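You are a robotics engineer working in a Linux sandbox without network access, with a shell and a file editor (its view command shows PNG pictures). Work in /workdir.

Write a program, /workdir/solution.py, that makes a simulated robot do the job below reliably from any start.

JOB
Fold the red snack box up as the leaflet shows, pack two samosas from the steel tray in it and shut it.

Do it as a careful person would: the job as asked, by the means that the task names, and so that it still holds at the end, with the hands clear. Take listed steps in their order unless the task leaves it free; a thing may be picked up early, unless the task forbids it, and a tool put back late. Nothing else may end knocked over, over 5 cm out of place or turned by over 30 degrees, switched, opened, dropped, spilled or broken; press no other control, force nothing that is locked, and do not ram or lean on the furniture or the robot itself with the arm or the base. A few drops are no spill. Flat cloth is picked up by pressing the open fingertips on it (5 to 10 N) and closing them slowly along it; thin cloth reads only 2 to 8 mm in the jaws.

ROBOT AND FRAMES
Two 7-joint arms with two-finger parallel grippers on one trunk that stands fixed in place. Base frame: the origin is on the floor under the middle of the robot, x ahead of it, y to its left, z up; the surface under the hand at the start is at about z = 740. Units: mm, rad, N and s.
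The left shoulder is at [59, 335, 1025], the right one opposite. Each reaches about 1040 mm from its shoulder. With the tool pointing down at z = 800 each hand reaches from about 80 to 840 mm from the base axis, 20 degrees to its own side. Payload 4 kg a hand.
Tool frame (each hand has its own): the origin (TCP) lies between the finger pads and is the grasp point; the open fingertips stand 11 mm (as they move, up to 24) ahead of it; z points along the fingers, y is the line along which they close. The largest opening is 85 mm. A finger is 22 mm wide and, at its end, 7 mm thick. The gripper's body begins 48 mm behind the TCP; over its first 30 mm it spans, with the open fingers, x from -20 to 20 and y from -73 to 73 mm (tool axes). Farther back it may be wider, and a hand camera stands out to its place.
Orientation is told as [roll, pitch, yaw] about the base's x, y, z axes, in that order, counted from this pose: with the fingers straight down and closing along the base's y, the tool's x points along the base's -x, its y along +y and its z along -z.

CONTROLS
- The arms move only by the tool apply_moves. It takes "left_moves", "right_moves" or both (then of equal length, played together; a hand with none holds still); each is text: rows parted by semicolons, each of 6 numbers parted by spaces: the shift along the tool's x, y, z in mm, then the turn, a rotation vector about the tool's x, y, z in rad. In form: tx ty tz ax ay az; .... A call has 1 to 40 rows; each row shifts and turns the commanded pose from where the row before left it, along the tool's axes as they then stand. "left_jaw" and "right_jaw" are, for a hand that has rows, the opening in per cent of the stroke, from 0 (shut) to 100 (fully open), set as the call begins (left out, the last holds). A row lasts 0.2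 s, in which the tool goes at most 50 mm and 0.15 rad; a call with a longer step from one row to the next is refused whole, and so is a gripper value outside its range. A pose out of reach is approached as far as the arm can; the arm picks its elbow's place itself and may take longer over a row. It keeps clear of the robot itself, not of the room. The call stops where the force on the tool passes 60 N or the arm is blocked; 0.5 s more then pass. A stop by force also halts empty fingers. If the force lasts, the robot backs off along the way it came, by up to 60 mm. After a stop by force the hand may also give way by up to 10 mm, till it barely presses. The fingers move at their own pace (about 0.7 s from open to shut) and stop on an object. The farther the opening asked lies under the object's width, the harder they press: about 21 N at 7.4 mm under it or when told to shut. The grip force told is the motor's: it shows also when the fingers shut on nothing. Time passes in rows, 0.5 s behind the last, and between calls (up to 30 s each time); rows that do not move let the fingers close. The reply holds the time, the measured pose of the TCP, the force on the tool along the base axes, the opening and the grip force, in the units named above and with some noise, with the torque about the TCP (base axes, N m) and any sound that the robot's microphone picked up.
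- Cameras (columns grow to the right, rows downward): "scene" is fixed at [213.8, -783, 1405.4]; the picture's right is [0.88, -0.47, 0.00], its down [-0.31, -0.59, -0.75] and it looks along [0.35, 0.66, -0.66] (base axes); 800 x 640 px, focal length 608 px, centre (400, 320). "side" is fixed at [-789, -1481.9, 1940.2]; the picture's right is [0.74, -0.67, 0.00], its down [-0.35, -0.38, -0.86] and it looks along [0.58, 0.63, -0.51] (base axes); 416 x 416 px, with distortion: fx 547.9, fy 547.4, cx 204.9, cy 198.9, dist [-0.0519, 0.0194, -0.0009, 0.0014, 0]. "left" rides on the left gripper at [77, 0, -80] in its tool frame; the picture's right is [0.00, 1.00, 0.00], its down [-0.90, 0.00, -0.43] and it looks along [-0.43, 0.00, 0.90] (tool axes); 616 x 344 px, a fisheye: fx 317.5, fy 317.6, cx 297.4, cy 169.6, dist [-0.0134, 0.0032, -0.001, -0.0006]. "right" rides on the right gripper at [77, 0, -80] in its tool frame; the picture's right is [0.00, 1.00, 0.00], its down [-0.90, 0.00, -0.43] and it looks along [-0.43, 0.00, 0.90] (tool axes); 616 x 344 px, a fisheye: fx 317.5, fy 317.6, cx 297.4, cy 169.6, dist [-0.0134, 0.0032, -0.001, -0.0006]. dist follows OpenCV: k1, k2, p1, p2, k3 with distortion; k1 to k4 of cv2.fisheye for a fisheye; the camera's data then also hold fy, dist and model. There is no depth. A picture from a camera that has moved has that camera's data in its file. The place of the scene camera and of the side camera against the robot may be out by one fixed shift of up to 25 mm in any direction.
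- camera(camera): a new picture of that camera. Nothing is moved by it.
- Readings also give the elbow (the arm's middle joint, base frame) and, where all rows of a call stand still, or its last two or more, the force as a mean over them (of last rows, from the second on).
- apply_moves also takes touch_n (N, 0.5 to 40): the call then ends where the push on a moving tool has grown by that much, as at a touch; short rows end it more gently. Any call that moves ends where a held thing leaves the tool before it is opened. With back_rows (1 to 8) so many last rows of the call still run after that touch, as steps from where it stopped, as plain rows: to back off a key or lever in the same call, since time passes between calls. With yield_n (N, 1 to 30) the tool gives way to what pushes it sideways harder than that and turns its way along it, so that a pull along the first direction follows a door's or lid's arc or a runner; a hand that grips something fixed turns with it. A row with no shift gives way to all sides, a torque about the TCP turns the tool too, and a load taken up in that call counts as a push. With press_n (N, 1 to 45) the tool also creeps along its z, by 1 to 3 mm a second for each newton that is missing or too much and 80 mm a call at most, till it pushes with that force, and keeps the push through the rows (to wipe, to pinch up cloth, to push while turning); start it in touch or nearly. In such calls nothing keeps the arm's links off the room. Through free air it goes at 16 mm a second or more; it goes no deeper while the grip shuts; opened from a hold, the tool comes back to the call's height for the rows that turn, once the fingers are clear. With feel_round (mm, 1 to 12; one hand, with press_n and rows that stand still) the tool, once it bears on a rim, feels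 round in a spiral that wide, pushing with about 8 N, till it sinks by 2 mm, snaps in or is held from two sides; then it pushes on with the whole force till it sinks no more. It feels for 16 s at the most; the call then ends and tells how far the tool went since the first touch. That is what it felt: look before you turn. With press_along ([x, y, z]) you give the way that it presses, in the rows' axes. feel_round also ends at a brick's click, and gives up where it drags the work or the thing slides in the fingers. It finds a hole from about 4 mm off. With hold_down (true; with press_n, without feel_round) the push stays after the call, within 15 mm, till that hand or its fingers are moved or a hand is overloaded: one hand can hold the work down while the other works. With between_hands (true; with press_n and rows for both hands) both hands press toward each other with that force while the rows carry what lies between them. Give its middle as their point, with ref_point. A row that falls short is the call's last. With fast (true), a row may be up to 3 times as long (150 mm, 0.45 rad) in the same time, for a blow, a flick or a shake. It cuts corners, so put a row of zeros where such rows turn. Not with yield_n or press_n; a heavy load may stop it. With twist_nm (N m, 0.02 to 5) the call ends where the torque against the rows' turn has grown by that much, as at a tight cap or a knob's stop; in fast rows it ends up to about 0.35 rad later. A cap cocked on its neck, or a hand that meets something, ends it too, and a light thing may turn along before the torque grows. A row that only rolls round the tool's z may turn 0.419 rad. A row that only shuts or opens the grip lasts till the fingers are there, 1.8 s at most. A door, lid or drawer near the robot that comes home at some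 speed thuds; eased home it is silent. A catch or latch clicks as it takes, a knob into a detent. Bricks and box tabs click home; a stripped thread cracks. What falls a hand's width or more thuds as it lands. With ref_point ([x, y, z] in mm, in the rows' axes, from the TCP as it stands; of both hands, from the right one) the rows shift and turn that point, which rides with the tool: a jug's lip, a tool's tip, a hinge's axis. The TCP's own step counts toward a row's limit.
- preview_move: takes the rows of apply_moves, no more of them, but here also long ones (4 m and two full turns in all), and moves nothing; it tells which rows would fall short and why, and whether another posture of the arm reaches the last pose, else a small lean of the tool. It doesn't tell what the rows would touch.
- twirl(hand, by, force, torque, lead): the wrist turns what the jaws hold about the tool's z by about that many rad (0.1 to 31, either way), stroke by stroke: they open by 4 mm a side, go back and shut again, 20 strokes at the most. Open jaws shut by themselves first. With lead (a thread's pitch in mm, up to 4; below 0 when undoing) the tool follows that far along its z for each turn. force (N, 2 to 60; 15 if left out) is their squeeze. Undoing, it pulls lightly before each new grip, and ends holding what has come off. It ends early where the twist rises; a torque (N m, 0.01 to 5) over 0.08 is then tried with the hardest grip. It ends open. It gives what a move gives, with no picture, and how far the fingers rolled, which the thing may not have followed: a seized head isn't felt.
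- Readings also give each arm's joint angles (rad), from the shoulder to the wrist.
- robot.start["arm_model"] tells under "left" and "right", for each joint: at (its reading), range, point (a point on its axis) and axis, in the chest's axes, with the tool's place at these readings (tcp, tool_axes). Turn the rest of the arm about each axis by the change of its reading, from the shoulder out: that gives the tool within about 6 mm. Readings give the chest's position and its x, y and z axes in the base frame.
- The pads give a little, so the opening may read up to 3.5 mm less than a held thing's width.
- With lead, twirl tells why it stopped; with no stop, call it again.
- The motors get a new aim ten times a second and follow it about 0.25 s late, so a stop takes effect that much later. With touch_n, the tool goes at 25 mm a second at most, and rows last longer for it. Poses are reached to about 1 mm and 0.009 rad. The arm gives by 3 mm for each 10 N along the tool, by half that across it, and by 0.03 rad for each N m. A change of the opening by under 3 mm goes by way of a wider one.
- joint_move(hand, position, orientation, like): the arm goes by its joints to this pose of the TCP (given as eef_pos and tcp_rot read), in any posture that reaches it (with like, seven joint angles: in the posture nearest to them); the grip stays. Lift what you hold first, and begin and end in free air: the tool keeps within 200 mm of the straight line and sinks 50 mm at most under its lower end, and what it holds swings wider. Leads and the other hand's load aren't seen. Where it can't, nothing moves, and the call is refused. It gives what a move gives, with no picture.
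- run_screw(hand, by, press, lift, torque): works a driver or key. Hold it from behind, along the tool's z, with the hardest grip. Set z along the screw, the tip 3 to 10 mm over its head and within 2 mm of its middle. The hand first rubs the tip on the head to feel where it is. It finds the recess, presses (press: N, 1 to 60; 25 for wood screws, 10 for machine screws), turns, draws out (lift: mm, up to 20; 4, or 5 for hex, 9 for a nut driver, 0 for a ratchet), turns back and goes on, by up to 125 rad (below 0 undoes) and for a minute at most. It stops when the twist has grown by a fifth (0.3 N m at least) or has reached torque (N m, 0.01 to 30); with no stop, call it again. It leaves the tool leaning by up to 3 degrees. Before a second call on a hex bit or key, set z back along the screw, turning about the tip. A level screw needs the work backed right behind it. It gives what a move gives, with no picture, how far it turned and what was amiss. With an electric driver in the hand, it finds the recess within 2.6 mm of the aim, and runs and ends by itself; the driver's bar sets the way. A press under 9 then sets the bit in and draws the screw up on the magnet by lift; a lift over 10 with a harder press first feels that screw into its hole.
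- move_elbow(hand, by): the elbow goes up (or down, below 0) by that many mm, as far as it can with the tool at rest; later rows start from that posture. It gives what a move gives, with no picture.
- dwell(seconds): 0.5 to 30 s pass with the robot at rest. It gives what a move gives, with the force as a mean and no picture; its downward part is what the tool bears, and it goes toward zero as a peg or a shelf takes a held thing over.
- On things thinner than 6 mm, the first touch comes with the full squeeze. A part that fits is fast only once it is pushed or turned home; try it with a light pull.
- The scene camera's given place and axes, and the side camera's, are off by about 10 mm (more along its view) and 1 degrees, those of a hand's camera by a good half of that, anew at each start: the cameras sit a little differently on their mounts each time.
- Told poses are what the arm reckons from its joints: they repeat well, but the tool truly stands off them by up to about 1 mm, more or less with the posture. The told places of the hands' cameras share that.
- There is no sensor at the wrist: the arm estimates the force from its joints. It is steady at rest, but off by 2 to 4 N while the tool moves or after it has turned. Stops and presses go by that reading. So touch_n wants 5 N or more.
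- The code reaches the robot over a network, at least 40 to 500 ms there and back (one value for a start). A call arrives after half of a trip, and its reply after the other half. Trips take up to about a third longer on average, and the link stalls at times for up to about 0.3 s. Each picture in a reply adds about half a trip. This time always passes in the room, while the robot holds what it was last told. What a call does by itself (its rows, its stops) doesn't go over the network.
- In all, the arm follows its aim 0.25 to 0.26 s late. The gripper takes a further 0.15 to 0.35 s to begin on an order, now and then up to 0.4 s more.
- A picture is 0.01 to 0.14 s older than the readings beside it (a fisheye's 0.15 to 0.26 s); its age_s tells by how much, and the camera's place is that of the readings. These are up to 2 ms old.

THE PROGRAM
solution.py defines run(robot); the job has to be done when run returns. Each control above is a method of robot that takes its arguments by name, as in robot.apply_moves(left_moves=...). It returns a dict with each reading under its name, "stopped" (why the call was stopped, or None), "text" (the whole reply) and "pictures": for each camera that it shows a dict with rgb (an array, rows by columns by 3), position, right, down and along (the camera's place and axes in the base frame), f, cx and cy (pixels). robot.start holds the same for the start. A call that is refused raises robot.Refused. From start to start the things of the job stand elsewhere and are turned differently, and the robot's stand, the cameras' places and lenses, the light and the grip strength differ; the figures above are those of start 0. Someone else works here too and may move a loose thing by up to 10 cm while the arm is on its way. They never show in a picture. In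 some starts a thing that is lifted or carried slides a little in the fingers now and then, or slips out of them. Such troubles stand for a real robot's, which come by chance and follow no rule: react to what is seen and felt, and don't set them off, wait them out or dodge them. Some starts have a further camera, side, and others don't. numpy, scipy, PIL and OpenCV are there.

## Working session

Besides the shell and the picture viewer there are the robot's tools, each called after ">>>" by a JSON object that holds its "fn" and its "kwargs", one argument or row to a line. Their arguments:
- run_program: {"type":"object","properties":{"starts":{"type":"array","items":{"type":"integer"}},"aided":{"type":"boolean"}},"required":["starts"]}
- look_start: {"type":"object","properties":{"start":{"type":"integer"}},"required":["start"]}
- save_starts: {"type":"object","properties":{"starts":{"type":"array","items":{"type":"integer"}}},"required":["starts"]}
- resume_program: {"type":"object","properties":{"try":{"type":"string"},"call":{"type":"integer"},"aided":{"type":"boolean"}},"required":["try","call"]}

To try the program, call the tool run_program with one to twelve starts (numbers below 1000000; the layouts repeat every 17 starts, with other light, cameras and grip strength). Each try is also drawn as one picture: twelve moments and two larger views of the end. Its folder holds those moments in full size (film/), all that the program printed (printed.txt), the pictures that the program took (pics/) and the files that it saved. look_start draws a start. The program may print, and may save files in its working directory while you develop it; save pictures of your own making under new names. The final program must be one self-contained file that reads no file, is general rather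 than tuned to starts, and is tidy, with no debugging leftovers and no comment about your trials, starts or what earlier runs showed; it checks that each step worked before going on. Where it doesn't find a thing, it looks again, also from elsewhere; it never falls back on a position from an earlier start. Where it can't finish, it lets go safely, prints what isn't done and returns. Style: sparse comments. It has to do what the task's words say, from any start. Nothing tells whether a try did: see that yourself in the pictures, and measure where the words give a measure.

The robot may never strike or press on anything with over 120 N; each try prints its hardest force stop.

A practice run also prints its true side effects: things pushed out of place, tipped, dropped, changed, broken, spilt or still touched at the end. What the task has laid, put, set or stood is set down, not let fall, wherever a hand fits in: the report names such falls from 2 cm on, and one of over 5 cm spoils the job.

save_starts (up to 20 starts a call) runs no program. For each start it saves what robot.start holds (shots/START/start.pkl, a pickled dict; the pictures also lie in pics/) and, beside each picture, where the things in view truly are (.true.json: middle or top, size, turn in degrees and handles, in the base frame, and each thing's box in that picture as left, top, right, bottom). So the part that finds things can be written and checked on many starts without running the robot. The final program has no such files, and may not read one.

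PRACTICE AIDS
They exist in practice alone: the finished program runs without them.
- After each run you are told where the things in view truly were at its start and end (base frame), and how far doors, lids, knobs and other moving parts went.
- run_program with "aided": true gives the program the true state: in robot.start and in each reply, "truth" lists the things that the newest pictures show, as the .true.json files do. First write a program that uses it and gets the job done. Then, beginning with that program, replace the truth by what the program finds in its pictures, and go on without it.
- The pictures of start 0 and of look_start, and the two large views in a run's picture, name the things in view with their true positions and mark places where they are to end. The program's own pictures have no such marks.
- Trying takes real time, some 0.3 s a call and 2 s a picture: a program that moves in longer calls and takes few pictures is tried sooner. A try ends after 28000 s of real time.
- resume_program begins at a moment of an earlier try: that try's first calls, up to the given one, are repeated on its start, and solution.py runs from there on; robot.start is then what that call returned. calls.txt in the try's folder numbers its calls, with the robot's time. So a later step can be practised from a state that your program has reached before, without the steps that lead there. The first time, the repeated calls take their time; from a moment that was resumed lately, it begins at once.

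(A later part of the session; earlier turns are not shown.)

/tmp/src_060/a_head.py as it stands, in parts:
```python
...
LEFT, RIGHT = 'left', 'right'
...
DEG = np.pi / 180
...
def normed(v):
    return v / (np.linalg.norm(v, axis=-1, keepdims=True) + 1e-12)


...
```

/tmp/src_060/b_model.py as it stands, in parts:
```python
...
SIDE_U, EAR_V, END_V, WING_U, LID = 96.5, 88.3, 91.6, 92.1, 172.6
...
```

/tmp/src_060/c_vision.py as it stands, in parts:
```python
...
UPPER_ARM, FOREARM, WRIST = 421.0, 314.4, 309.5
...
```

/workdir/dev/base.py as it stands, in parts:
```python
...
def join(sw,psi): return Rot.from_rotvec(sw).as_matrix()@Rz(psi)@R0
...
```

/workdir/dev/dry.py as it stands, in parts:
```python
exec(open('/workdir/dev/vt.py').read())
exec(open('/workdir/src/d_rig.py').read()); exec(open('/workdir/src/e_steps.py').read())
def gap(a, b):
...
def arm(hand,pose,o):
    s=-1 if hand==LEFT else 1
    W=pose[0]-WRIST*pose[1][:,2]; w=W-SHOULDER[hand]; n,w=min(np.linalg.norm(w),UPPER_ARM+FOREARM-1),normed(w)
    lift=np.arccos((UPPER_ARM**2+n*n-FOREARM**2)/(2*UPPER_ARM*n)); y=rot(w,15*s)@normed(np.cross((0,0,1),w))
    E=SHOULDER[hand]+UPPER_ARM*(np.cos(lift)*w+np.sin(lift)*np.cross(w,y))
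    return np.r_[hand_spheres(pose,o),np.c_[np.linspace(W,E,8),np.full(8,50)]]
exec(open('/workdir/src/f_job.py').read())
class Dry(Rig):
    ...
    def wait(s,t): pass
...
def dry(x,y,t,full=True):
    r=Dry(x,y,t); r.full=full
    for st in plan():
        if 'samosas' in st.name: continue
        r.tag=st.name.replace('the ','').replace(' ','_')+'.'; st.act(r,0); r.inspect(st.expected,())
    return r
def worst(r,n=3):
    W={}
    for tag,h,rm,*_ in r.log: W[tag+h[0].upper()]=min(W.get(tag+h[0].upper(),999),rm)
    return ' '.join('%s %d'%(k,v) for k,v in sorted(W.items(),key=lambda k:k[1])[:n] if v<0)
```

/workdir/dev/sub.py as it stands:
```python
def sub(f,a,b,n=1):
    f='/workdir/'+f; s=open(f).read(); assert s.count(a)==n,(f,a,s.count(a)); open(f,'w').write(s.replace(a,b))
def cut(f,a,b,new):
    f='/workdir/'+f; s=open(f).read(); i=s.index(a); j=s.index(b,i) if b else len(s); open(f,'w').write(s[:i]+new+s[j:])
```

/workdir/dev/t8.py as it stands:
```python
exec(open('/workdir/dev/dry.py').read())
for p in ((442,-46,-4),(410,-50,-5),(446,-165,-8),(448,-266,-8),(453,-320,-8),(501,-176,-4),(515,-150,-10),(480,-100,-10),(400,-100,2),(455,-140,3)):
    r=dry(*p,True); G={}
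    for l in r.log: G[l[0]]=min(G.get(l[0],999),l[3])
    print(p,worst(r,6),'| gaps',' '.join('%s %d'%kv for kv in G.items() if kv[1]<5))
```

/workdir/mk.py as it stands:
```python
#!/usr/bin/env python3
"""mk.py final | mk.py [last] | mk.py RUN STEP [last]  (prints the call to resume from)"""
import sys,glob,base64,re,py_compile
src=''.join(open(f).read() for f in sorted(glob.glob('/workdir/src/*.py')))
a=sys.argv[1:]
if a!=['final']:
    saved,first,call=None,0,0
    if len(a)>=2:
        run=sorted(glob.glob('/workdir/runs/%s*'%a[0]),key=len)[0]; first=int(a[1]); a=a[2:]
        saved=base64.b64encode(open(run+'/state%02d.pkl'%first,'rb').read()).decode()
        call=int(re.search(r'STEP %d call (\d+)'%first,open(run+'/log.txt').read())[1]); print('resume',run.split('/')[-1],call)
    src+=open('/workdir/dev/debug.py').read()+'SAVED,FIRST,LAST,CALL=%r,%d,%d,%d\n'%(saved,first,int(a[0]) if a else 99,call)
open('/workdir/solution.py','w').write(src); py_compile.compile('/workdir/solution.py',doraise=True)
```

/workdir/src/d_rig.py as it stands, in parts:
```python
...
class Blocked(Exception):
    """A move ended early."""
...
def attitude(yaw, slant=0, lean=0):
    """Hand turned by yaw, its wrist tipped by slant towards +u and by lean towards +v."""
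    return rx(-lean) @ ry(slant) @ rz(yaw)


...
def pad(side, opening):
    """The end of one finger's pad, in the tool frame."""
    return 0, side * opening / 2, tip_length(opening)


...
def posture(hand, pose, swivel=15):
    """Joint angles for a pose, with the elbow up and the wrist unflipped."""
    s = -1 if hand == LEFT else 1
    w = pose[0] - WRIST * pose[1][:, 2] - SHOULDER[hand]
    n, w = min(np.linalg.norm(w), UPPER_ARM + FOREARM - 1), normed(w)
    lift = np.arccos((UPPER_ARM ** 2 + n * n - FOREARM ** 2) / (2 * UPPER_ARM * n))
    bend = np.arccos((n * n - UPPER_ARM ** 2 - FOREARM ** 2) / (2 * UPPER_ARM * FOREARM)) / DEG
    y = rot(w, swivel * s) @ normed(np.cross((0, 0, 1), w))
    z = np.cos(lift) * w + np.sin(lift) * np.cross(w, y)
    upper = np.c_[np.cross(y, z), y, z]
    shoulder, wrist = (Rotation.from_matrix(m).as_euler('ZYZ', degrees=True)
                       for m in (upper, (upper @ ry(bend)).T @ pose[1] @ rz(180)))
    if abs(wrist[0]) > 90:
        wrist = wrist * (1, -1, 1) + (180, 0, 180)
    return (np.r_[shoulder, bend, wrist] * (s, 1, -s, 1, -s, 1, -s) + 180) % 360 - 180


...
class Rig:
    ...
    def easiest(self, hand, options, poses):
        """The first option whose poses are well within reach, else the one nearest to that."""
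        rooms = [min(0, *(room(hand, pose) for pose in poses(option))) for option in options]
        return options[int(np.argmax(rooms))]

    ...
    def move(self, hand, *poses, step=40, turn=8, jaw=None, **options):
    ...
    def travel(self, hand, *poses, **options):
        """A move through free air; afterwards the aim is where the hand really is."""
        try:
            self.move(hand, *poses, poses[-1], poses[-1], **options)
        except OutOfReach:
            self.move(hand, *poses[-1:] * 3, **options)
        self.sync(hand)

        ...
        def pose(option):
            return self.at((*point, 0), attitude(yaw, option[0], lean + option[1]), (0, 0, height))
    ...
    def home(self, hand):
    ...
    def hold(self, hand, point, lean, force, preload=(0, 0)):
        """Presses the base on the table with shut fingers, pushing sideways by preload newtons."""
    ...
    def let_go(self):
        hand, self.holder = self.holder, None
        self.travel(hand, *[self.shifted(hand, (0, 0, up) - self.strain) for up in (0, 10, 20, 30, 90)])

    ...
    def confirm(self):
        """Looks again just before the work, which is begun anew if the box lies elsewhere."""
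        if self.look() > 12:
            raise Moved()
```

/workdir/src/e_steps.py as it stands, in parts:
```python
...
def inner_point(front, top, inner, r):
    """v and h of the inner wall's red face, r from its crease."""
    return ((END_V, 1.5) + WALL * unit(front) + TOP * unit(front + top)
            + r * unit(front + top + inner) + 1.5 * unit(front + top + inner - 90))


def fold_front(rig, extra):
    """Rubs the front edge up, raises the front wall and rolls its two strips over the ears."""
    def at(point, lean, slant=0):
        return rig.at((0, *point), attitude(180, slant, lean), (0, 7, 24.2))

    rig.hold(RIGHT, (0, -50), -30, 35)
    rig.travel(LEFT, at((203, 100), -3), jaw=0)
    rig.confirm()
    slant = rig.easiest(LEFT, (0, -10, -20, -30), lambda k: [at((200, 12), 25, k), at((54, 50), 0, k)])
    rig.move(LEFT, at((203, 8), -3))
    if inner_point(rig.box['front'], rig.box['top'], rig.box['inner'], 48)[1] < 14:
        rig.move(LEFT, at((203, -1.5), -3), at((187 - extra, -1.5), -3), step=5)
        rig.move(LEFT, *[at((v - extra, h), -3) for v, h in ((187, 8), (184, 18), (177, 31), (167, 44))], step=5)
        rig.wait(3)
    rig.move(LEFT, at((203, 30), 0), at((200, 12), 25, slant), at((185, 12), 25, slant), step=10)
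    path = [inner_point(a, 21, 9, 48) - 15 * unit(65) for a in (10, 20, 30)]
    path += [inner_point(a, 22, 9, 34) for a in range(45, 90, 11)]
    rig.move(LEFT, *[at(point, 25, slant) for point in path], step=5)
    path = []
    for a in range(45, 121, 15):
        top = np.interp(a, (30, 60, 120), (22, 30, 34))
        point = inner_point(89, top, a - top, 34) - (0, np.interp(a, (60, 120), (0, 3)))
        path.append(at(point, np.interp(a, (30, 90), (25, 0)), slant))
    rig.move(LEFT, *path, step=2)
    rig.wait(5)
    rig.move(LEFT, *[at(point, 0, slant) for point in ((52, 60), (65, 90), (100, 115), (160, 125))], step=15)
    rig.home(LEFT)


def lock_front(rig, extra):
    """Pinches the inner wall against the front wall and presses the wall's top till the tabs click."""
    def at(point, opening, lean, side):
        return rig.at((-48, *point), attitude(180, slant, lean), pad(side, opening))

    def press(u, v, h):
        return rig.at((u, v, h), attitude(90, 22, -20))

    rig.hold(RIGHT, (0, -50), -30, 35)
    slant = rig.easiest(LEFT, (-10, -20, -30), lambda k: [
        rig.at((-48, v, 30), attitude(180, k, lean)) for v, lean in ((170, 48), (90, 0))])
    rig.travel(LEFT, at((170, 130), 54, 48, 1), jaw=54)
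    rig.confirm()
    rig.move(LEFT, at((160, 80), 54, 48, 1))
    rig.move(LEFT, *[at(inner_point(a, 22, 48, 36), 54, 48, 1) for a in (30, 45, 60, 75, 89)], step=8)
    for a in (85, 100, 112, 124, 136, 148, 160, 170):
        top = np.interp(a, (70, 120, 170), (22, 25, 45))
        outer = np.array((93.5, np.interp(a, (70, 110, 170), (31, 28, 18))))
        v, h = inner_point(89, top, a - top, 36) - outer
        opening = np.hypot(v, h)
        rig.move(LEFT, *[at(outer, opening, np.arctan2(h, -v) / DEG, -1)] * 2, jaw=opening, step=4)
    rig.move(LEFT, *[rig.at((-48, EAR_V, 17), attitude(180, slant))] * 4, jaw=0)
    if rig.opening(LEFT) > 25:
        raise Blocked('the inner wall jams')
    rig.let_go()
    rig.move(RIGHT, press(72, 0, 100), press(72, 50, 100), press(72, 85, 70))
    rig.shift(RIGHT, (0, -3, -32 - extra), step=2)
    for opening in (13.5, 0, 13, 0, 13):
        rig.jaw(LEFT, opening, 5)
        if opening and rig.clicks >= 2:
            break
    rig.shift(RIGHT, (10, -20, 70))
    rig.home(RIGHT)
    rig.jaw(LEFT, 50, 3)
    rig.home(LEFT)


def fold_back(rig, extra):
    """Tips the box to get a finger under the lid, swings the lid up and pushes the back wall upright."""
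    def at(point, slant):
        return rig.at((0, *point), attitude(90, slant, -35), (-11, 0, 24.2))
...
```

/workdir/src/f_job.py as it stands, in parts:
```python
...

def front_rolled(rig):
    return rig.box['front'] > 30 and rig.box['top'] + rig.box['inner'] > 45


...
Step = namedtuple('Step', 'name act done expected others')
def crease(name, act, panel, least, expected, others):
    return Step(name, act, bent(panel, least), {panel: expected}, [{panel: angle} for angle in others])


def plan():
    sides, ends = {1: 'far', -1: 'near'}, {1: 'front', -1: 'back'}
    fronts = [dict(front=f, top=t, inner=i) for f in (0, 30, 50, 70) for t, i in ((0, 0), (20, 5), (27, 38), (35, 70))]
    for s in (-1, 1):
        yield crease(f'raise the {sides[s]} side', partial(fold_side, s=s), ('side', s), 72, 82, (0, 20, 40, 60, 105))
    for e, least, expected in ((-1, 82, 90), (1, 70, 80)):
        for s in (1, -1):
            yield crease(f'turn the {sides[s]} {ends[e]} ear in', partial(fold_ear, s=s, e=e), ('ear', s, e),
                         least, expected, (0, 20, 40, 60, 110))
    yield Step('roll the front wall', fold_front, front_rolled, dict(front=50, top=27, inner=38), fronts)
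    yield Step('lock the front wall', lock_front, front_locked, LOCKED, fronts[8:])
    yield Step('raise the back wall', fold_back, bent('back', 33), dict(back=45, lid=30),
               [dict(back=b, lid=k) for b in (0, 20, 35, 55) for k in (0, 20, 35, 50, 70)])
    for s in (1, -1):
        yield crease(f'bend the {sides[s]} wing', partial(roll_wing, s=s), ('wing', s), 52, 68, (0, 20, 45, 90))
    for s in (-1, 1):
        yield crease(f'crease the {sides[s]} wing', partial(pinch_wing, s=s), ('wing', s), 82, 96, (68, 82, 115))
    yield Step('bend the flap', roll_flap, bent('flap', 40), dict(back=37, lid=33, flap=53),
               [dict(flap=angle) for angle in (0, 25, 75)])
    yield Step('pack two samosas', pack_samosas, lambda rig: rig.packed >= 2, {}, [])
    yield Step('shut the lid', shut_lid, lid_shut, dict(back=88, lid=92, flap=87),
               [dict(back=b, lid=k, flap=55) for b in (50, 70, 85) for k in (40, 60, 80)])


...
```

View /workdir/runs/061_start9/film.png

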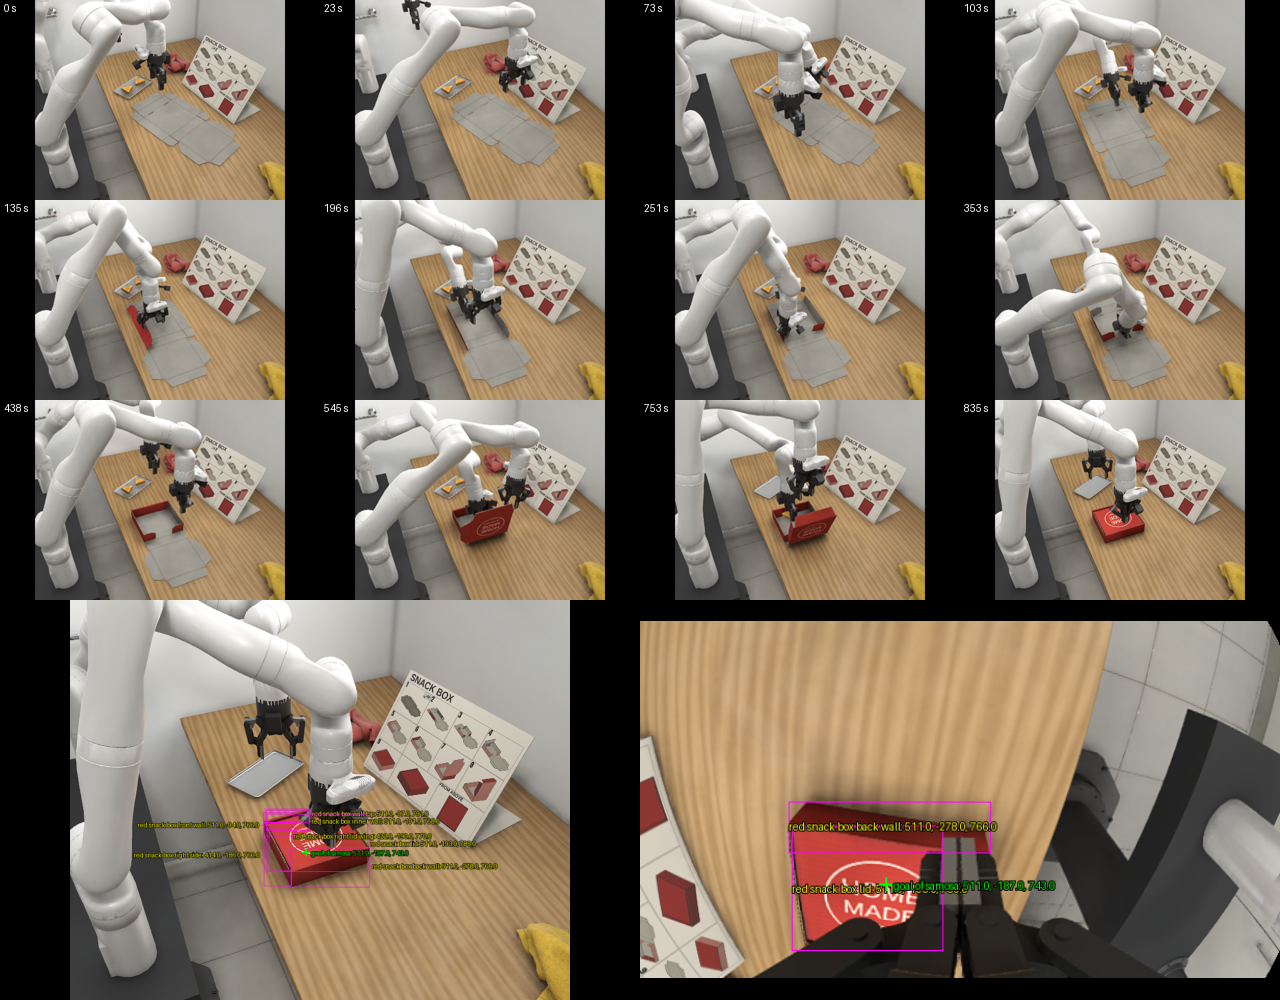

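```bash
cd /workdir; f(){ sed 's/lock_front/lf/; s/fold_front/ff/; s/box\[[^]]*\]//; s/the commanded pose.*//; s/ S[fn]=[0-9]*//g; s/ E[fb][fn]=[0-9]*//g; s/stopped in row.*//' | cut -c1-110; }; for s in 11 16; do echo == $s; awk '/STEP 7/,/STEP 8/' runs/060_start$s/log.txt | f | grep -E 'lf:|RETR' | tail -n +3 | head -34; done; echo; for r in 061_start6 061_start9 061_start0; do awk '/STEP 6/,/STEP 7/' runs/$r/log.txt | f | grep 'ff:' | tail -n 6; done
```

```text
== 11
  #204 lf:828 l[ 0. 67. 62.] F[-0.  6. -1.] o85 F=82 T=49  
  #205 lf:834 l[ 0. 85. 49.] F[ 1. 11. -1.] o60 F=64 I=13 T=71  
  #206 lf:834 l[ 0. 84. 44.] F[ 1. 13. -0.] o57 I=19 T=76  
  #207 lf:834 l[ 0. 84. 39.] F[ 1. 13.  0.] o54 F=61 I=22 T=83  
  #208 lf:834 l[ 0. 81. 38.] F[-0.  7.  0.] o53 F=65 I=24  
  #209 lf:834 l[ 0. 79. 37.] F[-1.  4.  3.] o53 F=69 I=25  
  #210 lf:834 l[ 0. 78. 35.] F[ 0. -0.  2.] o53 F=72 I=27  
  #211 lf:834 l[ 1. 80. 31.] F[-1. -2.  5.] o45 F=75 I=104 T=18  
  #212 lf:834 l[ 1. 79. 30.] F[ 0. -3.  6.] o43 F=77 I=118 T=5  
  #213 lf:834 l[ 1. 79. 29.] F[ 1. -7.  9.] o43   
  #214 lf:835 l[ 1. 79. 26.] F[ 2. -9.  4.] o43 F=81 I=121 T=6  
  #216 lf:839 r[-76.  85.  71.] F[-4. -1.  4.] o0 B=-1 F=91 I=122 T=57  
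  #217 lf:840 r[-75.  86.  54.] F[-11.  -2.  38.] o0 B=-0 I=120 T=60  
  #218 lf:842 l[ 2. 89. 16.] F[ 6. -2. -7.] o14 F=90 I=108 T=70  tilt1 
  #219 lf:842 l[ 1. 90. 16.] F[ 6.  1. -2.] o9 I=110  
  #220 lf:842 l[ 2. 89. 17.] F[ 6.  0. -3.] o13 I=97 T=82  heard: click, click 
  #221 lf:845 r[-84.  63. 109.] F[-1.  1.  2.] o0   
  #224 lf:847 l[-0. 88. 19.] F[ 0. -1. -2.] o40   
== 16
  #184 lf:828 l[ 1. 65. 61.] F[-1.  5.  1.] o85 F=85 T=52  
  #185 lf:834 l[ 1. 83. 49.] F[-0. 12. -0.] o61 F=65 I=4 T=76  
  #186 lf:834 l[ 1. 82. 44.] F[-1. 13. -0.] o58 F=64 I=8 T=82  
  #187 lf:834 l[ 1. 83. 39.] F[-1. 15.  1.] o54 F=61 I=11 T=92  
  #188 lf:834 l[ 1. 80. 37.] F[0. 9. 2.] o54 F=65 T=93  
  #189 lf:834 l[ 1. 78. 36.] F[-2.  5.  4.] o54 F=68  
  #190 lf:834 l[ 1. 77. 35.] F[-2.  2.  8.] o54 F=72 I=16 T=92  
  #191 lf:834 l[ 1. 77. 32.] F[-4.  0. 10.] o53 I=36 T=78  
  #192 lf:834 l[ 2. 80. 29.] F[-2. -1. 10.] o44 F=75 I=113 T=9  
  #193 lf:834 l[ 2. 79. 29.] F[-2. -4. 11.] o44 I=114 T=8  
  #194 lf:835 l[ 2. 79. 26.] F[-0. -5. 10.] o44 F=79 I=117  
  #196 lf:839 r[-74.  85.  70.] F[-1. -1.  2.] o0 F=80  
  #197 lf:840 r[-74.  85.  48.] F[-4. -5. 24.] o0 F=83 I=126 T=2  tilt1 
  #198 lf:842 l[ 2. 85. 23.] F[1. 1. 0.] o43 F=83 I=127  tilt2 
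  #199 lf:842 l[ 2. 85. 23.] F[ 1.  2. -0.] o43   tilt2 
  #200 lf:842 l[ 2. 85. 22.] F[2. 2. 0.] o43   tilt2 
  #201 lf:842 l[ 2. 85. 22.] F[2. 2. 0.] o43   tilt3 
  #202 lf:842 l[ 2. 85. 22.] F[2. 2. 0.] o43   tilt3 
  #203 lf:845 r[-84.  63. 108.] F[-1. -1. -0.] o0   tilt1 
  #206 lf:847 l[ 2. 84. 23.] F[-0. -1. -1.] o41 Lid=-0 F=84 I=99 T=39  
RETRY 7
  #220 lf:826 l[ -0. 150. 121.] F[-0. -0. -0.] o85   
  #221 lf:827 l[ -1. 121.  57.] F[1. 0. 0.] o85   
  #222 lf:828 l[ 0. 66. 61.] F[0. 5. 1.] o85 F=83 I=76 T=24  
  #223 lf:834 l[ 0. 77. 51.] F[ 1.  1. -2.] o55 F=85 I=75 T=22  
  #224 lf:834 l[-0. 76. 45.] F[ 1.  2. -1.] o51   
  #225 lf:834 l[-0. 75. 40.] F[ 0.  3. -0.] o46 F=87 I=78 T=24  
  #226 lf:834 l[ 0. 75. 36.] F[ 0. -1.  0.] o42 F=88 I=89 T=22  
  #227 lf:834 l[-0. 76. 34.] F[-1. -0.  6.] o38 F=89 I=97  
  #228 lf:834 l[ 0. 77. 33.] F[-3. -1. 10.] o35 I=102 T=22  
  #229 lf:834 l[-0. 79. 31.] F[-3. -1. 11.] o30 I=108 T=27  
  #230 lf:834 l[ 0. 82. 28.] F[-4. -1. 13.] o24 I=112 T=34  
  #231 lf:834 l[ 0. 84. 26.] F[-3. -2. 13.] o20 I=115 T=41  
  #232 lf:835 l[-0. 89. 23.] F[-3.  2. 14.] o9 F=91 I=122 T=58  

  #169 ff:825 l[  1. 178.  46.] F[0. 8. 2.] o0   
  #170 ff:826 l[  0. 196.  10.] F[-1. 10.  2.] o0 F=-0 T=16 I=1  
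  #171 ff:829 l[ 1. 82. 87.] F[1. 3. 2.] o0 F=79 T=36 I=9  
  #172 ff:835 l[ 1. 62. 45.] F[ 1. -1.  6.] o0 F=87 T=92 I=18  
  #173 ff:836 l[ 1. 63. 45.] F[ 2. -1.  6.] o0 T=94 I=17  
  #174 ff:837 l[ -0. 167. 128.] F[-0. -2. -0.] o0 F=50 T=53 I=7  
  #169 ff:825 l[  1. 178.  45.] F[-0.  4. -0.] o0 T=40  
  #170 ff:826 l[ -1. 199.  10.] F[-3. 13.  3.] o0 F=-0 T=18 I=3  
  #171 ff:829 l[-1. 81. 86.] F[1. 4. 1.] o0 F=77 T=38 I=12  
  #172 ff:835 l[-0. 60. 53.] F[-2. -5. 16.] o0 F=91 T=35 I=64  
  #173 ff:836 l[-0. 64. 44.] F[-0. -1.  5.] o0 F=90 T=37 I=85  
  #174 ff:837 l[  0. 167. 127.] F[-0. -2. -1.] o0 F=50 T=20 I=46  
  #169 ff:825 l[ -0. 177.  45.] F[1. 6. 3.] o0 T=38  
  #170 ff:826 l[ -1. 196.   9.] F[-0.  9.  2.] o0 I=0 T=16 F=-0  
  #171 ff:829 l[-0. 81. 86.] F[1. 1. 2.] o0 I=9 T=39 F=77  
  #172 ff:835 l[ 0. 60. 54.] F[-2. -1. 22.] o0 I=50 T=41 F=92  
  #173 ff:836 l[-0. 61. 51.] F[-1. -2. 17.] o0 I=59 T=43 F=91  
  #174 ff:837 l[ -1. 167. 127.] F[ 1. -2.  0.] o0 I=31 T=25 F=52  
```

```bash
cd /workdir; for r in 061_start6 060_start16 060_start11 061_start9 061_start0 061_start22 061_start30; do echo $r; awk '/STEP 6/,/STEP 7/' runs/$r/log.txt | grep 'fold_front:' | tail -n 4 | head -3 | sed 's/fold_front/ff/' | cut -c1-150; done
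```

```text
061_start6
  #171 ff:829 l[ 1. 82. 87.] F[1. 3. 2.] o0 Sf=78 Eff=86 F=79 Sn=78 T=36 Efn=87 I=9 box[ 0.9  0.3 -0.3] 
  #172 ff:835 l[ 1. 62. 45.] F[ 1. -1.  6.] o0 Sf=90 Eff=91 F=87 Sn=90 T=92 Efn=91 I=18 box[ 0.7  0.3 -0.1] 
  #173 ff:836 l[ 1. 63. 45.] F[ 2. -1.  6.] o0 Eff=89 T=94 Efn=89 I=17 box[ 0.7  0.3 -0.1] 
060_start16
  #171 ff:807 l[ 1. 82. 86.] F[1. 3. 1.] o0 Sf=77 Sn=78 F=79 I=9 Efn=87 Eff=87 T=36 box[0.2 0.6 0. ] 
  #172 ff:813 l[ 1. 63. 45.] F[-1. -2.  8.] o0 Sf=90 Sn=90 F=86 I=14 Efn=90 Eff=91 T=95 box[0.2 0.6 0. ] 
  #173 ff:814 l[ 1. 63. 44.] F[-1. -3.  6.] o0 F=87 Efn=90 Eff=90 T=97 box[0.2 0.6 0. ] 
060_start11
  #191 ff:807 l[ 0. 82. 85.] F[ 3.  2. -0.] o0 Sf=77 Eff=84 F=69 Sn=78 I=10 T=51 Efn=84 box[ 0.7 -0.8 -0.1] 
  #192 ff:813 l[ 0. 62. 49.] F[ 0. -1. 13.] o0 Sf=90 Eff=91 F=76 Sn=90 I=17 T=91 Efn=89 box[ 0.7 -0.6 -0.1] 
  #193 ff:814 l[ 0. 61. 48.] F[-0. -3. 11.] o0 Eff=90 I=20 T=89 box[ 0.7 -0.4 -0.1] 
061_start9
  #171 ff:829 l[-1. 81. 86.] F[1. 4. 1.] o0 Sn=78 Efn=86 F=77 T=38 I=12 Eff=85 box[2.2 0.7 0. ] 
  #172 ff:835 l[-0. 60. 53.] F[-2. -5. 16.] o0 Sn=81 Efn=96 F=91 T=35 I=64 Sf=82 Eff=101 box[2.2 0.7 0. ] 
  #173 ff:836 l[-0. 64. 44.] F[-0. -1.  5.] o0 Sn=83 Efn=92 F=90 T=37 I=85 Sf=83 Eff=92 box[2.2 0.7 0. ] 
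061_start0
  #171 ff:829 l[-0. 81. 86.] F[1. 1. 2.] o0 I=9 Sf=77 T=39 Sn=79 F=77 Eff=86 Efn=86 box[-1.1  0.  -0.5] 
  #172 ff:835 l[ 0. 60. 54.] F[-2. -1. 22.] o0 I=50 Sf=82 T=41 Sn=82 F=92 Eff=104 Efn=104 box[-1.1  0.  -0.5] 
  #173 ff:836 l[-0. 61. 51.] F[-1. -2. 17.] o0 I=59 Sf=84 T=43 Sn=84 F=91 Eff=103 Efn=103 box[-1.3  0.  -0.6] 
061_start22
  #171 ff:829 l[-0. 81. 86.] F[-3.  1.  5.] o0 I=15 T=42 F=73 Eff=85 Sn=79 Efn=85 box[-0.3  1.1 -0.6] 
  #172 ff:835 l[-0. 63. 47.] F[-1. -2. 12.] o0 Sf=84 I=73 F=89 Eff=92 Sn=83 Efn=92 box[-0.3  1.1 -0.6] 
  #173 ff:836 l[-0. 64. 43.] F[-1. -1.  8.] o0 I=81 T=42 Sn=84 box[-0.3  1.1 -0.6] 
061_start30
  #171 ff:829 l[ 0. 81. 86.] F[0. 2. 0.] o0 Sf=77 F=77 Eff=86 T=37 Sn=78 I=11 Efn=86 box[0.7 0.1 0.2] 
  #172 ff:835 l[ 1. 60. 54.] F[-2. -1. 26.] o0 Sf=83 F=92 Eff=105 T=46 Sn=83 I=47 Efn=104 box[0.7 0.1 0.2] 
  #173 ff:836 l[ 2. 62. 49.] F[ 2. -2. 17.] o0 Sf=86 F=91 Eff=102 Sn=86 I=60 Efn=102 box[0.7 0.1 0.2] 
```

```bash
cd /workdir; cat > /tmp/e3.py <<'EOF'
exec(open('/workdir/dev/sub.py').read())
cut('src/e_steps.py','def lock_front','    rig.let_go()\n    rig.move(RIGHT, press','''def lock_front(rig, extra):
    """Pinches the inner wall against the front wall and presses the wall's top till the tabs click."""
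    def at(point, opening, lean, side):
        return rig.at((-48, *point), attitude(180, np.interp(lean, (0, 45), (min(slant, -10), slant)), lean),
                      pad(side, opening))

    def jaws(fold):
        """The outer pad's place, the opening and the lean that fold the strips by so much."""
        top = np.interp(fold, (70, 120, 170), (22, 25, 45))
        outer = np.array((93.5, np.interp(fold, (70, 110, 170), (31, 28, 18))))
        v, h = inner_point(89, top, fold - top, 36) - outer
        return outer, np.hypot(v, h), np.arctan2(h, -v) / DEG

    def pinch(folds, give=(0, 0)):
        for outer, opening, lean in map(jaws, folds):
            rig.move(LEFT, *[at(outer + give, opening, lean, -1)] * 2, jaw=opening, step=4)

    def shut(start):
        pinch(np.linspace(start, 170, int((170 - start) / 12) + 1)[1:])
        rig.move(LEFT, *[at((EAR_V, 17), 0, 0, 0)] * 4, jaw=0)
        return rig.opening(LEFT) < 17.5

    def press(u, v, h):
        return rig.at((u, v, h), attitude(90, 22, -20))

    rig.hold(RIGHT, (0, -50), -30, 35)
    slant = rig.easiest(LEFT, (-10, 0, 10, 20, -20, -30), lambda k: [
        rig.at((-48, v, h), attitude(180, k, lean)) for v, h, lean in ((190, 110, 48), (90, 30, 0))])
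    rest = np.clip(rig.box['top'] + rig.box['inner'], 50, 100)
    fold = max(70, rest + 10)
    _, opening, lean = jaws(fold)
    rig.travel(LEFT, at((165, 125), opening, lean, 1), jaw=opening)
    rig.confirm()
    rig.move(LEFT, at(inner_point(35, 22, rest - 55, 36), opening, lean, 1))
    rig.move(LEFT, *[at(inner_point(front, 22, a - 22, 36), opening, lean, 1)
                     for front, a in zip((45, 60, 75, 89), np.linspace(rest, fold, 4))], step=8)
    if not shut(fold):
        # The top strip has taken too much of the fold: levering over the ears shifts it to the inner crease.
        pinch((140, 115))
        pinch((115, 125, 135, 145), (14, 0))
        rig.wait(4)
        pinch((125,), (7, 0))
        if not shut(112):
            raise Blocked('the inner wall jams')
''')
EOF
python3 /tmp/e3.py; python3 - <<'EOF'
exec(open('/workdir/dev/dry.py').read())
for p in ((405,-40,2),(426,-113,0),(400,-100,2),(453,-320,-8),(515,-150,-10),(380,-40,5)):
    r=dry(*p,True); G={}
    for l in r.log: G[l[0]]=min(G.get(l[0],999),l[3])
    print(p,worst(r,6),'| gaps',' '.join('%s %d'%kv for kv in G.items() if kv[1]<5))
EOF
awk '/STEP 7/,/RETRY/' runs/061_start30/log.txt | grep -m1 'out of reach' | cut -c1-260;  ./mk.py 061_start6 7 7
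```

```text
(405, -40, 2)  | gaps 
(426, -113, 0)  | gaps 
(400, -100, 2)  | gaps 
(453, -320, -8) raise_near_side.R -1 | gaps 
(515, -150, -10)  | gaps 
  #186 lock_front:854 l[-47. 185.  93.] F[-1.  0. -2.] o54  box[0.3 0.9 0.1] left hand out of reach, approached as far as the arm can: row 1 (row 1: joint 4 at its end (1 is at the shoulder); short by 9.0 mm and 0.0 rad) 
resume 061_start6 181<string>:55: RuntimeWarning: invalid value encountered in arccos
<string>:56: RuntimeWarning: invalid value encountered in arccos
numpy/linalg/_linalg.py:2431: RuntimeWarning: invalid value encountered in det
  r = _umath_linalg.det(a, signature=signature)
Traceback (most recent call last):
  File "<stdin>", line 3, in <module>
  File "<string>", line 38, in dry
  File "<string>", line 126, in lock_front
  File "<string>", line 125, in easiest
  File "<string>", line 125, in <genexpr>
  File "<string>", line 47, in room
  File "<string>", line 60, in posture
  File "<string>", line 60, in <genexpr>
  File "scipy/spatial/transform/_rotation.pyx", line 1159, in scipy.spatial.transform._rotation.Rotation.from_matrix
numpy.linalg.LinAlgError: SVD did not converge
```

```bash
cd /workdir; python3 - <<'EOF'
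exec(open('/workdir/dev/sub.py').read())
sub('src/d_rig.py',"n, w = min(np.linalg.norm(w), UPPER_ARM + FOREARM - 1), normed(w)","n, w = np.clip(np.linalg.norm(w), UPPER_ARM - FOREARM + 1, UPPER_ARM + FOREARM - 1), normed(w)")
sub('dev/dry.py',"n,w=min(np.linalg.norm(w),UPPER_ARM+FOREARM-1),normed(w)","n,w=np.clip(np.linalg.norm(w),110,734),normed(w)")
exec(open('/workdir/dev/dry.py').read())
for p in ((380,-40,5),):
    r=dry(*p,True); print(p,worst(r,6))
EOF
./mk.py 061_start6 7 7
cat > dev/st.sh <<'EOF'
#!/bin/bash
# st.sh RUN STEP [grep]
awk "/STEP $2 /,/STEP $(($2+1)) /" $(ls -d /workdir/runs/$1* | head -1)/log.txt | sed 's/box\[[^]]*\]//; s/the commanded pose.*//; s/approached as far as the arm can//; s/stopped in row//; s/ E[fb][fn]=[0-9]*//g; s/ Sn=[0-9]*//; s/^  #//' | grep -vE ' (home|inspect|look_twice|look|hold|let_go|straighten):' | cut -c1-${3:-120}
EOF
chmod +x dev/st.sh
```

```text
(380, -40, 5) bend_near_wing.R -2
resume 061_start6 181
```

>>> {"fn": "resume_program", "kwargs": {
  "try": "061_start6",
  "call": 181,
  "aided": true
}}

```text
start 6: the program ran to its end; ended at 592 s after 91 calls; force stops 0; side effects: none; picture: runs/062_start6/film.png
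truly, at the start (base frame, mm): red snack box middle [481.0, -151.0, 741.0], turned 161.0 degrees; samosa middle [358.0, 136.0, 753.0], turned -32.0 degrees; red snack box inside top [480.0, -152.0, 743.0], turned 161.0 degrees; samosa middle [416.0, 195.0, 753.0], turned 128.0 degrees; red snack box left back ear middle [558.0, -299.0, 741.0], turned to 0.0 degrees (shut 90.0, open 0.0); red snack box back wall middle [443.0, -261.0, 741.0], turned to -0.0 degrees (shut 90.0, open 0.0); red snack box left side middle [596.0, -190.0, 741.0], turned to 0.0 degrees (shut 90.0, open 0.0); leaflet middle [757.0, -223.0, 873.0], turned -101.0 degrees; red snack box left lid wing middle [511.0, -405.0, 741.0], turned to 0.0 degrees (shut 90.0, open 0.0); red snack box lid middle [407.0, -366.0, 741.0], turned to 0.0 degrees (shut 90.0, open 0.0); steel tray middle [388.0, 165.0, 745.0], turned -44.0 degrees; red snack box right back ear middle [329.0, -221.0, 741.0], turned to 0.0 degrees (shut 90.0, open 0.0); red snack box left front ear middle [634.0, -79.0, 741.0], turned to -0.0 degrees (shut 90.0, open 0.0); red snack box front wall middle [519.0, -41.0, 741.0], turned to -0.0 degrees (shut 90.0, open 0.0); red snack box right side middle [366.0, -111.0, 741.0], turned to 0.0 degrees (shut 90.0, open 0.0); red snack box right lid wing middle [301.0, -333.0, 741.0], turned to 0.0 degrees (shut 90.0, open 0.0)
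truly, at the end (base frame, mm): red snack box middle [470.0, -150.0, 742.0], turned 171.0 degrees; samosa middle [358.0, 136.0, 753.0], turned -32.0 degrees; red snack box inside top [470.0, -152.0, 743.0], turned 171.0 degrees; samosa middle [416.0, 195.0, 753.0], turned 128.0 degrees; red snack box wall top middle [484.0, -63.0, 791.0], turned to 90.1 degrees (shut 90.0, open 0.0); red snack box front wall middle [485.0, -60.0, 766.0], turned to 89.4 degrees (shut 90.0, open 0.0); red snack box inner wall middle [484.0, -67.0, 766.0], turned to 89.0 degrees (shut 90.0, open 0.0); red snack box right back ear middle [387.0, -224.0, 766.0], turned to 93.1 degrees (shut 90.0, open 0.0); red snack box lid middle [433.0, -374.0, 741.0], turned to 0.0 degrees (shut 90.0, open 0.0); red snack box left front ear middle [551.0, -74.0, 766.0], turned to 89.6 degrees (shut 90.0, open 0.0); red snack box right lid wing middle [323.0, -359.0, 742.0], turned to 0.1 degrees (shut 90.0, open 0.0); red snack box back wall middle [451.0, -265.0, 742.0], turned to -0.1 degrees (shut 90.0, open 0.0); red snack box right side middle [374.0, -134.0, 766.0], turned to 89.2 degrees (shut 90.0, open 0.0); red snack box left back ear middle [524.0, -250.0, 766.0], turned to 87.7 degrees (shut 90.0, open 0.0); red snack box lid flap middle [415.0, -479.0, 742.0], turned to 0.0 degrees (shut 90.0, open 0.0); red snack box left lid wing middle [542.0, -396.0, 742.0], turned to 0.0 degrees (shut 90.0, open 0.0)
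truly, parts that move: red snack box left back ear turns from 90 (shut) to 0 (open) degrees: 0 at the start, -9.1 to 150.9 on the way, 87.7 at the end; red snack box back wall turns from 90 (shut) to 0 (open) degrees: -0 at the start, -1 to 0.3 on the way, -0.1 at the end; red snack box left side turns from 90 (shut) to 0 (open) degrees: 0 at the start, 0 to 138.9 on the way, 89.2 at the end; red snack box left lid wing turns from 90 (shut) to 0 (open) degrees: 0 at the start, 0 to 0.1 on the way, 0 at the end; red snack box lid turns from 90 (shut) to 0 (open) degrees: 0 at the start, -0.4 to 0 on the way, 0 at the end; red snack box right back ear turns from 90 (shut) to 0 (open) degrees: 0 at the start, -10.3 to 159.1 on the way, 93.1 at the end; red snack box left front ear turns from 90 (shut) to 0 (open) degrees: -0 at the start, -9.1 to 136 on the way, 89.6 at the end; red snack box front wall turns from 90 (shut) to 0 (open) degrees: -0 at the start, -0.1 to 91.3 on the way, 89.4 at the end
retreat at 213
retry lock the front wall (3,)
The box is folded, holds two samosas and is shut.
```

```bash
cd /workdir; dev/st.sh 062 7 | head -48
```

```text
STEP 7 call 181 lock the front wall t=420
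182 lock_front:872 l[-48. 183. 106.] F[-1. -0.  0.] o54   
LOOK #185  err[-1.7 -0.1  0. ] Sf=82(81) F=49 T=35(53) I=25(7) sup 0.78/170
186 lock_front:874 l[-48. 171.  48.] F[ 1. -1.  1.] o54   
187 lock_front:875 l[-48.  77.  51.] F[0. 5. 3.] o54 Sf=80 I=9 F=85 T=62  
188 pinch:856 l[-48.  74.  47.] F[0. 1. 4.] o51 Sf=82 I=11 F=90 T=64  
189 pinch:856 l[-48.  74.  44.] F[2. 0. 3.] o48 Sf=86 I=13 F=90 T=73  
190 pinch:856 l[-48.  75.  39.] F[1. 1. 2.] o44 Sf=89 I=12 F=90 T=87  
191 pinch:856 l[-49.  75.  34.] F[-2. -1.  3.] o40 Sf=90 I=15 F=89 T=96  
192 pinch:856 l[-47.  77.  31.] F[ 1. -1.  2.] o35 I=26 T=96   2 (left hand): the held thing left the tool; 
193 pinch:856 l[-47.  78.  31.] F[0. 1. 6.] o34 I=27 T=97  
194 pinch:856 l[-48.  79.  29.] F[1. 1. 1.] o30 I=37   2 (left hand): the held thing left the tool; 
195 pinch:856 l[-47.  79.  28.] F[ 1.  2. -1.] o29 I=41 T=96   2 (left hand): the held thing left the tool; 
196 pinch:856 l[-47.  79.  28.] F[0. 3. 5.] o29   
197 pinch:856 l[-48.  83.  24.] F[1. 2. 6.] o20 I=60 T=97  
198 pinch:856 l[-48.  84.  24.] F[ 1. -1.  8.] o19 I=62 F=89  
199 shut:860 l[-48.  84.  25.] F[-2.  2. 13.] o19   
200 pinch:856 l[-49.  79.  26.] F[-1. -0. -2.] o31 Sf=89 I=56 F=87 T=83  
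201 pinch:856 l[-48.  76.  35.] F[ 0.  2. -2.] o42 Sf=86 I=45 F=86 T=69  
202 pinch:856 l[-48.  86.  37.] F[-0. -5.  1.] o42 I=52 F=85 T=66  
203 pinch:856 l[-48.  86.  34.] F[ 1. -6.  1.] o38 I=61 F=86 T=67  
204 pinch:856 l[-48.  87.  30.] F[ 2. -6.  2.] o34 Sf=88 I=70 F=87 T=73  
205 pinch:856 l[-48.  90.  26.] F[ 2. -5.  0.] o28 I=76 F=88 T=83  
206 lock_front:881 l[-48.  90.  26.] F[ 2. -6.  0.] o28 T=84  
207 pinch:856 l[-49.  83.  32.] F[ 0. -1.  0.] o38 I=53 F=86 T=75  
208 pinch:856 l[-48.  77.  31.] F[-2.  3.  1.] o37 Sf=88 I=52 F=88 T=73  
209 pinch:856 l[-49.  81.  27.] F[-0.  3.  4.] o28 I=66 T=76  
210 pinch:856 l[-48.  83.  24.] F[ 0. -1.  1.] o21 Sf=89 I=71 T=85   2 (left hand): the held thing left the tool; 
211 pinch:856 l[-48.  83.  24.] F[ 0. -0.  3.] o23 I=69  
212 pinch:856 l[-48.  85.  22.] F[ 1. -3.  5.] o18 I=78 T=86  
213 shut:860 l[-48.  85.  23.] F[-2.  1.  9.] o18 I=80 T=85  
RETREAT <run_path>.Blocked: the inner wall jams
214 retreat:1335 l[-50.  86.  29.] F[-1. -2.  1.] o63 Sf=88 I=66 F=84 T=64  
215 retreat:1336 l[-60.  88.  82.] F[ 0.  0. -1.] o62 Sf=82 I=49 F=51 T=57  
LOOK #226 * err[-1.8 -1.2  0.1] Sf=82(81)(81) F=49 T=46(57) I=63(49) sup 0.93/750
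RETRY 7
231 lock_front:872 l[-49. 184. 116.] F[ 1. -1.  0.] o42   
LOOK #234  err[-2.2 -0.4  0.2] Sf=81(80)(81) F=50 T=45(57) I=63(49) sup 0.85/175
235 lock_front:874 l[-47. 149.  61.] F[ 1. -1.  0.] o42   
236 lock_front:875 l[-46.  76.  40.] F[1. 4. 8.] o45 Sf=90 F=85 T=56  
237 pinch:856 l[-46.  74.  39.] F[-1.  3. 12.] o43 Sf=92 I=68 F=90 T=39  
238 pinch:856 l[-46.  74.  41.] F[-3.  2. 22.] o40 I=85 F=91 T=23  
239 pinch:856 l[-46.  74.  42.] F[-5.  2. 26.] o39 I=87 T=22  
240 pinch:856 l[-46.  74.  42.] F[-7.  0. 28.] o38 I=93 T=17  
241 pinch:856 l[-46.  75.  42.] F[-7. -4. 34.] o37 I=95 F=90  
242 shut:860 l[-46.  76.  44.] F[-9. -2. 38.] o35 I=106 T=6  
243 pinch:856 l[-46.  77.  42.] F[-4.  4. 28.] o35 I=101 F=89 T=13  
244 pinch:856 l[-47.  77.  34.] F[-1.  2.  1.] o42 Sf=85 I=77 F=84 T=43  
```

```bash
cd /workdir; dev/st.sh 062 7 | tail -n +47; sed -n '/^def lock_front/,/^def fold_back/p' src/e_steps.py | head -5; ls runs | tail -3
```

```text
243 pinch:856 l[-46.  77.  42.] F[-4.  4. 28.] o35 I=101 F=89 T=13  
244 pinch:856 l[-47.  77.  34.] F[-1.  2.  1.] o42 Sf=85 I=77 F=84 T=43  
245 pinch:856 l[-47.  86.  37.] F[ 1. -6.  4.] o42   
246 pinch:856 l[-47.  86.  34.] F[ 1. -5.  3.] o38 Sf=86 I=88 F=85  
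247 pinch:856 l[-48.  88.  29.] F[ 1. -6.  1.] o37 Sf=88 I=91 F=86 T=52  
248 pinch:856 l[-47.  93.  26.] F[ 1. -5. -0.] o39 I=92 F=88 T=62  
249 lock_front:881 l[-48.  92.  24.] F[ 1. -5. -0.] o28 I=101 F=89 T=63  
250 pinch:856 l[-48.  83.  31.] F[2. 0. 1.] o37 I=76 F=84 T=57  
251 pinch:856 l[-47.  79.  30.] F[1. 3. 1.] o37 I=75 T=55  
252 pinch:856 l[-47.  79.  26.] F[2. 2. 3.] o32 Sf=86 I=82 F=87 T=57  
253 pinch:856 l[-47.  84.  24.] F[0. 2. 4.] o21 I=100 F=89  
254 pinch:856 l[-47.  86.  19.] F[ 3. -1. -0.] o16 Sf=88 I=103 T=66   3 (left hand): the held thing left the tool; 
255 pinch:856 l[-47.  86.  19.] F[ 2.  1. -1.] o15 I=105  
256 shut:860 l[-48.  89.  19.] F[2. 4. 2.] o9 I=110 F=90 T=70  
258 lock_front:886 r[71. 85. 70.] F[1. 3. 1.] o0   
259 lock_front:887 r[72. 85. 53.] F[-6. -1. 33.] o0 I=109 T=71  
260 lock_front:889 l[-48.  88.  18.] F[-1.  1. -1.] o13 Sf=89 I=89 T=90  tilt1 heard: click, click 
261 lock_front:892 r[ 83.  62. 106.] F[1. 3. 0.] o0 B=-0  
263 lock_front:894 l[-48.  88.  21.] F[ 1. -1. -0.] o50   
LOOK #272 * err[-2.2 -0.9  0.3] Sf=89 F=88 T=91 I=92(89) sup 0.96/852
END 272 {'B': -0.1, 'Ebn': 93.1, 'Ebf': 87.7, 'Sn': 89.2, 'Sf': 89.2, 'I': 89.0, 'Lid': 0.0, 'F': 89.4, 'Efn': 89.6, 'Ef
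def lock_front(rig, extra):
    """Pinches the inner wall against the front wall and presses the wall's top till the tabs click."""
    def at(point, opening, lean, side):
        return rig.at((-48, *point), attitude(180, np.interp(lean, (0, 45), (min(slant, -10), slant)), lean),
                      pad(side, opening))
061_start8
061_start9
062_start6
```

```bash
cd /workdir; grep -h 'hold:6[0-9]* r' runs/061_start9/log.txt runs/061_start8/log.txt runs/061_start30/log.txt | cut -c1-70 | awk 'NR%4==3||NR%4==0' | head -8; cat > /tmp/e4.py <<'EOF'
exec(open('/workdir/dev/sub.py').read())
sub('src/e_steps.py','''    rig.hold(RIGHT, (0, -50), -30, 35)
    rig.travel(LEFT, at((203, 100), -3), jaw=0)
    rig.confirm()
    slant = rig.easiest(LEFT, (0, -10, -20, -30), lambda k: [at((200, 12), 25, k), at((54, 50), 0, k)])
    rig.move(LEFT, at((203, 8), -3))
    if inner_point(rig.box['front'], rig.box['top'], rig.box['inner'], 48)[1] < 14:
        rig.move(LEFT, at((203, -1.5), -3), at((187 - extra, -1.5), -3), step=5)
        rig.move(LEFT, *[at((v - extra, h), -3) for v, h in ((187, 8), (184, 18), (177, 31), (167, 44))], step=5)
        rig.wait(3)
    rig.move(LEFT, at((203, 30), 0), at((200, 12), 25, slant), at((185, 12), 25, slant), step=10)
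''','''    rig.hold(RIGHT, (0, -50), -30, 35)
    slant = rig.easiest(LEFT, (0, -10, -20, -30), lambda k: [at((200, 12), 25, k), at((54, 50), 0, k)])
    rig.travel(LEFT, at((203, 100), 0), jaw=0)
    rig.confirm()
    rig.move(LEFT, at((203, 30), 0), at((200, 10), 25, slant), at((185, 10), 25, slant), step=10)
''')
sub('src/e_steps.py','''def fold_front(rig, extra):
    """Rubs the front edge up, raises the front wall and rolls its two strips over the ears."""
    def at(point, lean, slant=0):
        return rig.at((0, *point), attitude(180, slant, lean), (0, 7, 24.2))

''','''def on_front(rig, point, lean, slant=0):
    return rig.at((0, *point), attitude(180, slant, lean), (0, 7, 24.2))


def lift_front(rig, extra):
    """Rubs the front edge up. The other hand keeps the top strip flat, so that the inner crease gives first."""
    at = partial(on_front, rig)
    rig.hold(RIGHT, (0, 151.5), -40, 40, (0, 4))
    rig.travel(LEFT, at((203, 100), -3), jaw=0)
    rig.confirm()
    rig.move(LEFT, at((203, 8), -3))
    rig.move(LEFT, at((203, -1.5), -3), at((186 - extra, -1.5), -3), step=5)
    rig.move(LEFT, *[at((v - extra, h), -3) for v, h in ((186, 8), (183, 19), (176, 31), (168, 43))], step=5)
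    rig.wait(5)
    rig.move(LEFT, at((203, 40), 0), at((203, 100), 0), step=10)
    rig.home(LEFT)
    rig.home(RIGHT)


def fold_front(rig, extra):
    """Raises the front wall and rolls its two strips over the ears."""
    at = partial(on_front, rig)
''')
sub('src/e_steps.py',"rest = np.clip(rig.box['top'] + rig.box['inner'], 50, 100)","rest = np.clip(rig.box['top'] + rig.box['inner'], 50, 85)")
sub('src/f_job.py','''    yield Step('roll the front wall',''','''    yield Step('lift the front edge', lift_front, front_lifted, dict(top=2, inner=20), [dict(top=0, inner=0)])
    yield Step('roll the front wall',''')
sub('src/f_job.py','''def front_rolled''','''def front_lifted(rig):
    return inner_point(rig.box['front'], rig.box['top'], rig.box['inner'], 48)[1] > 8


def front_rolled''')
sub('src/f_job.py',"((0, 0), (20, 5), (27, 38), (35, 70))","((2, 20), (5, 55), (27, 38), (35, 70))")
sub('src/f_job.py',"dict(front=50, top=27, inner=38), fronts)","dict(front=50, top=8, inner=55), fronts)")
EOF
python3 /tmp/e4.py; python3 dev/t8.py; ./mk.py 8
```

```text
  #132 hold:660 r[  0. -50.   4.] F[-2.  0.  1.] o0  box[1.  1.7 0.2] 
  #133 hold:667 r[  0. -50.   3.] F[ 0.  1. 34.] o0  box[1.  1.7 0.2] 
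  #132 hold:660 r[ -0. -50.   5.] F[0. 0. 0.] o0  box[0.3 0.7 0.2] 
  #133 hold:667 r[ -0. -50.   3.] F[ 2. -1. 36.] o0  box[0.3 0.7 0.2] 
  #132 hold:660 r[ -0. -49.   4.] F[0. 1. 3.] o0  box[-0.5  0.4  0.2] 
  #133 hold:667 r[ -0. -50.   3.] F[ 1.  2. 35.] o0  box[-0.5  0.4  0.
  #202 hold:660 r[  0. -51.   5.] F[ 0. -1. -0.] o0  box[0.1 0.9 0.1] 
  #203 hold:667 r[  0. -51.   3.] F[ 2.  4. 34.] o0  box[0.1 0.9 0.1] 
(442, -46, -4)  | gaps lift_front_edge. -22
(410, -50, -5) bend_near_wing.R -7 | gaps lift_front_edge. -22
(446, -165, -8)  | gaps lift_front_edge. -22
(448, -266, -8) raise_near_side.R -1 | gaps lift_front_edge. -23
(453, -320, -8) raise_near_side.R -1 | gaps lift_front_edge. -31
(501, -176, -4)  | gaps lift_front_edge. -22
(515, -150, -10)  | gaps lift_front_edge. -22
(480, -100, -10)  | gaps lift_front_edge. -22
(400, -100, 2)  | gaps lift_front_edge. -22
(455, -140, 3)  | gaps lift_front_edge. -22
```

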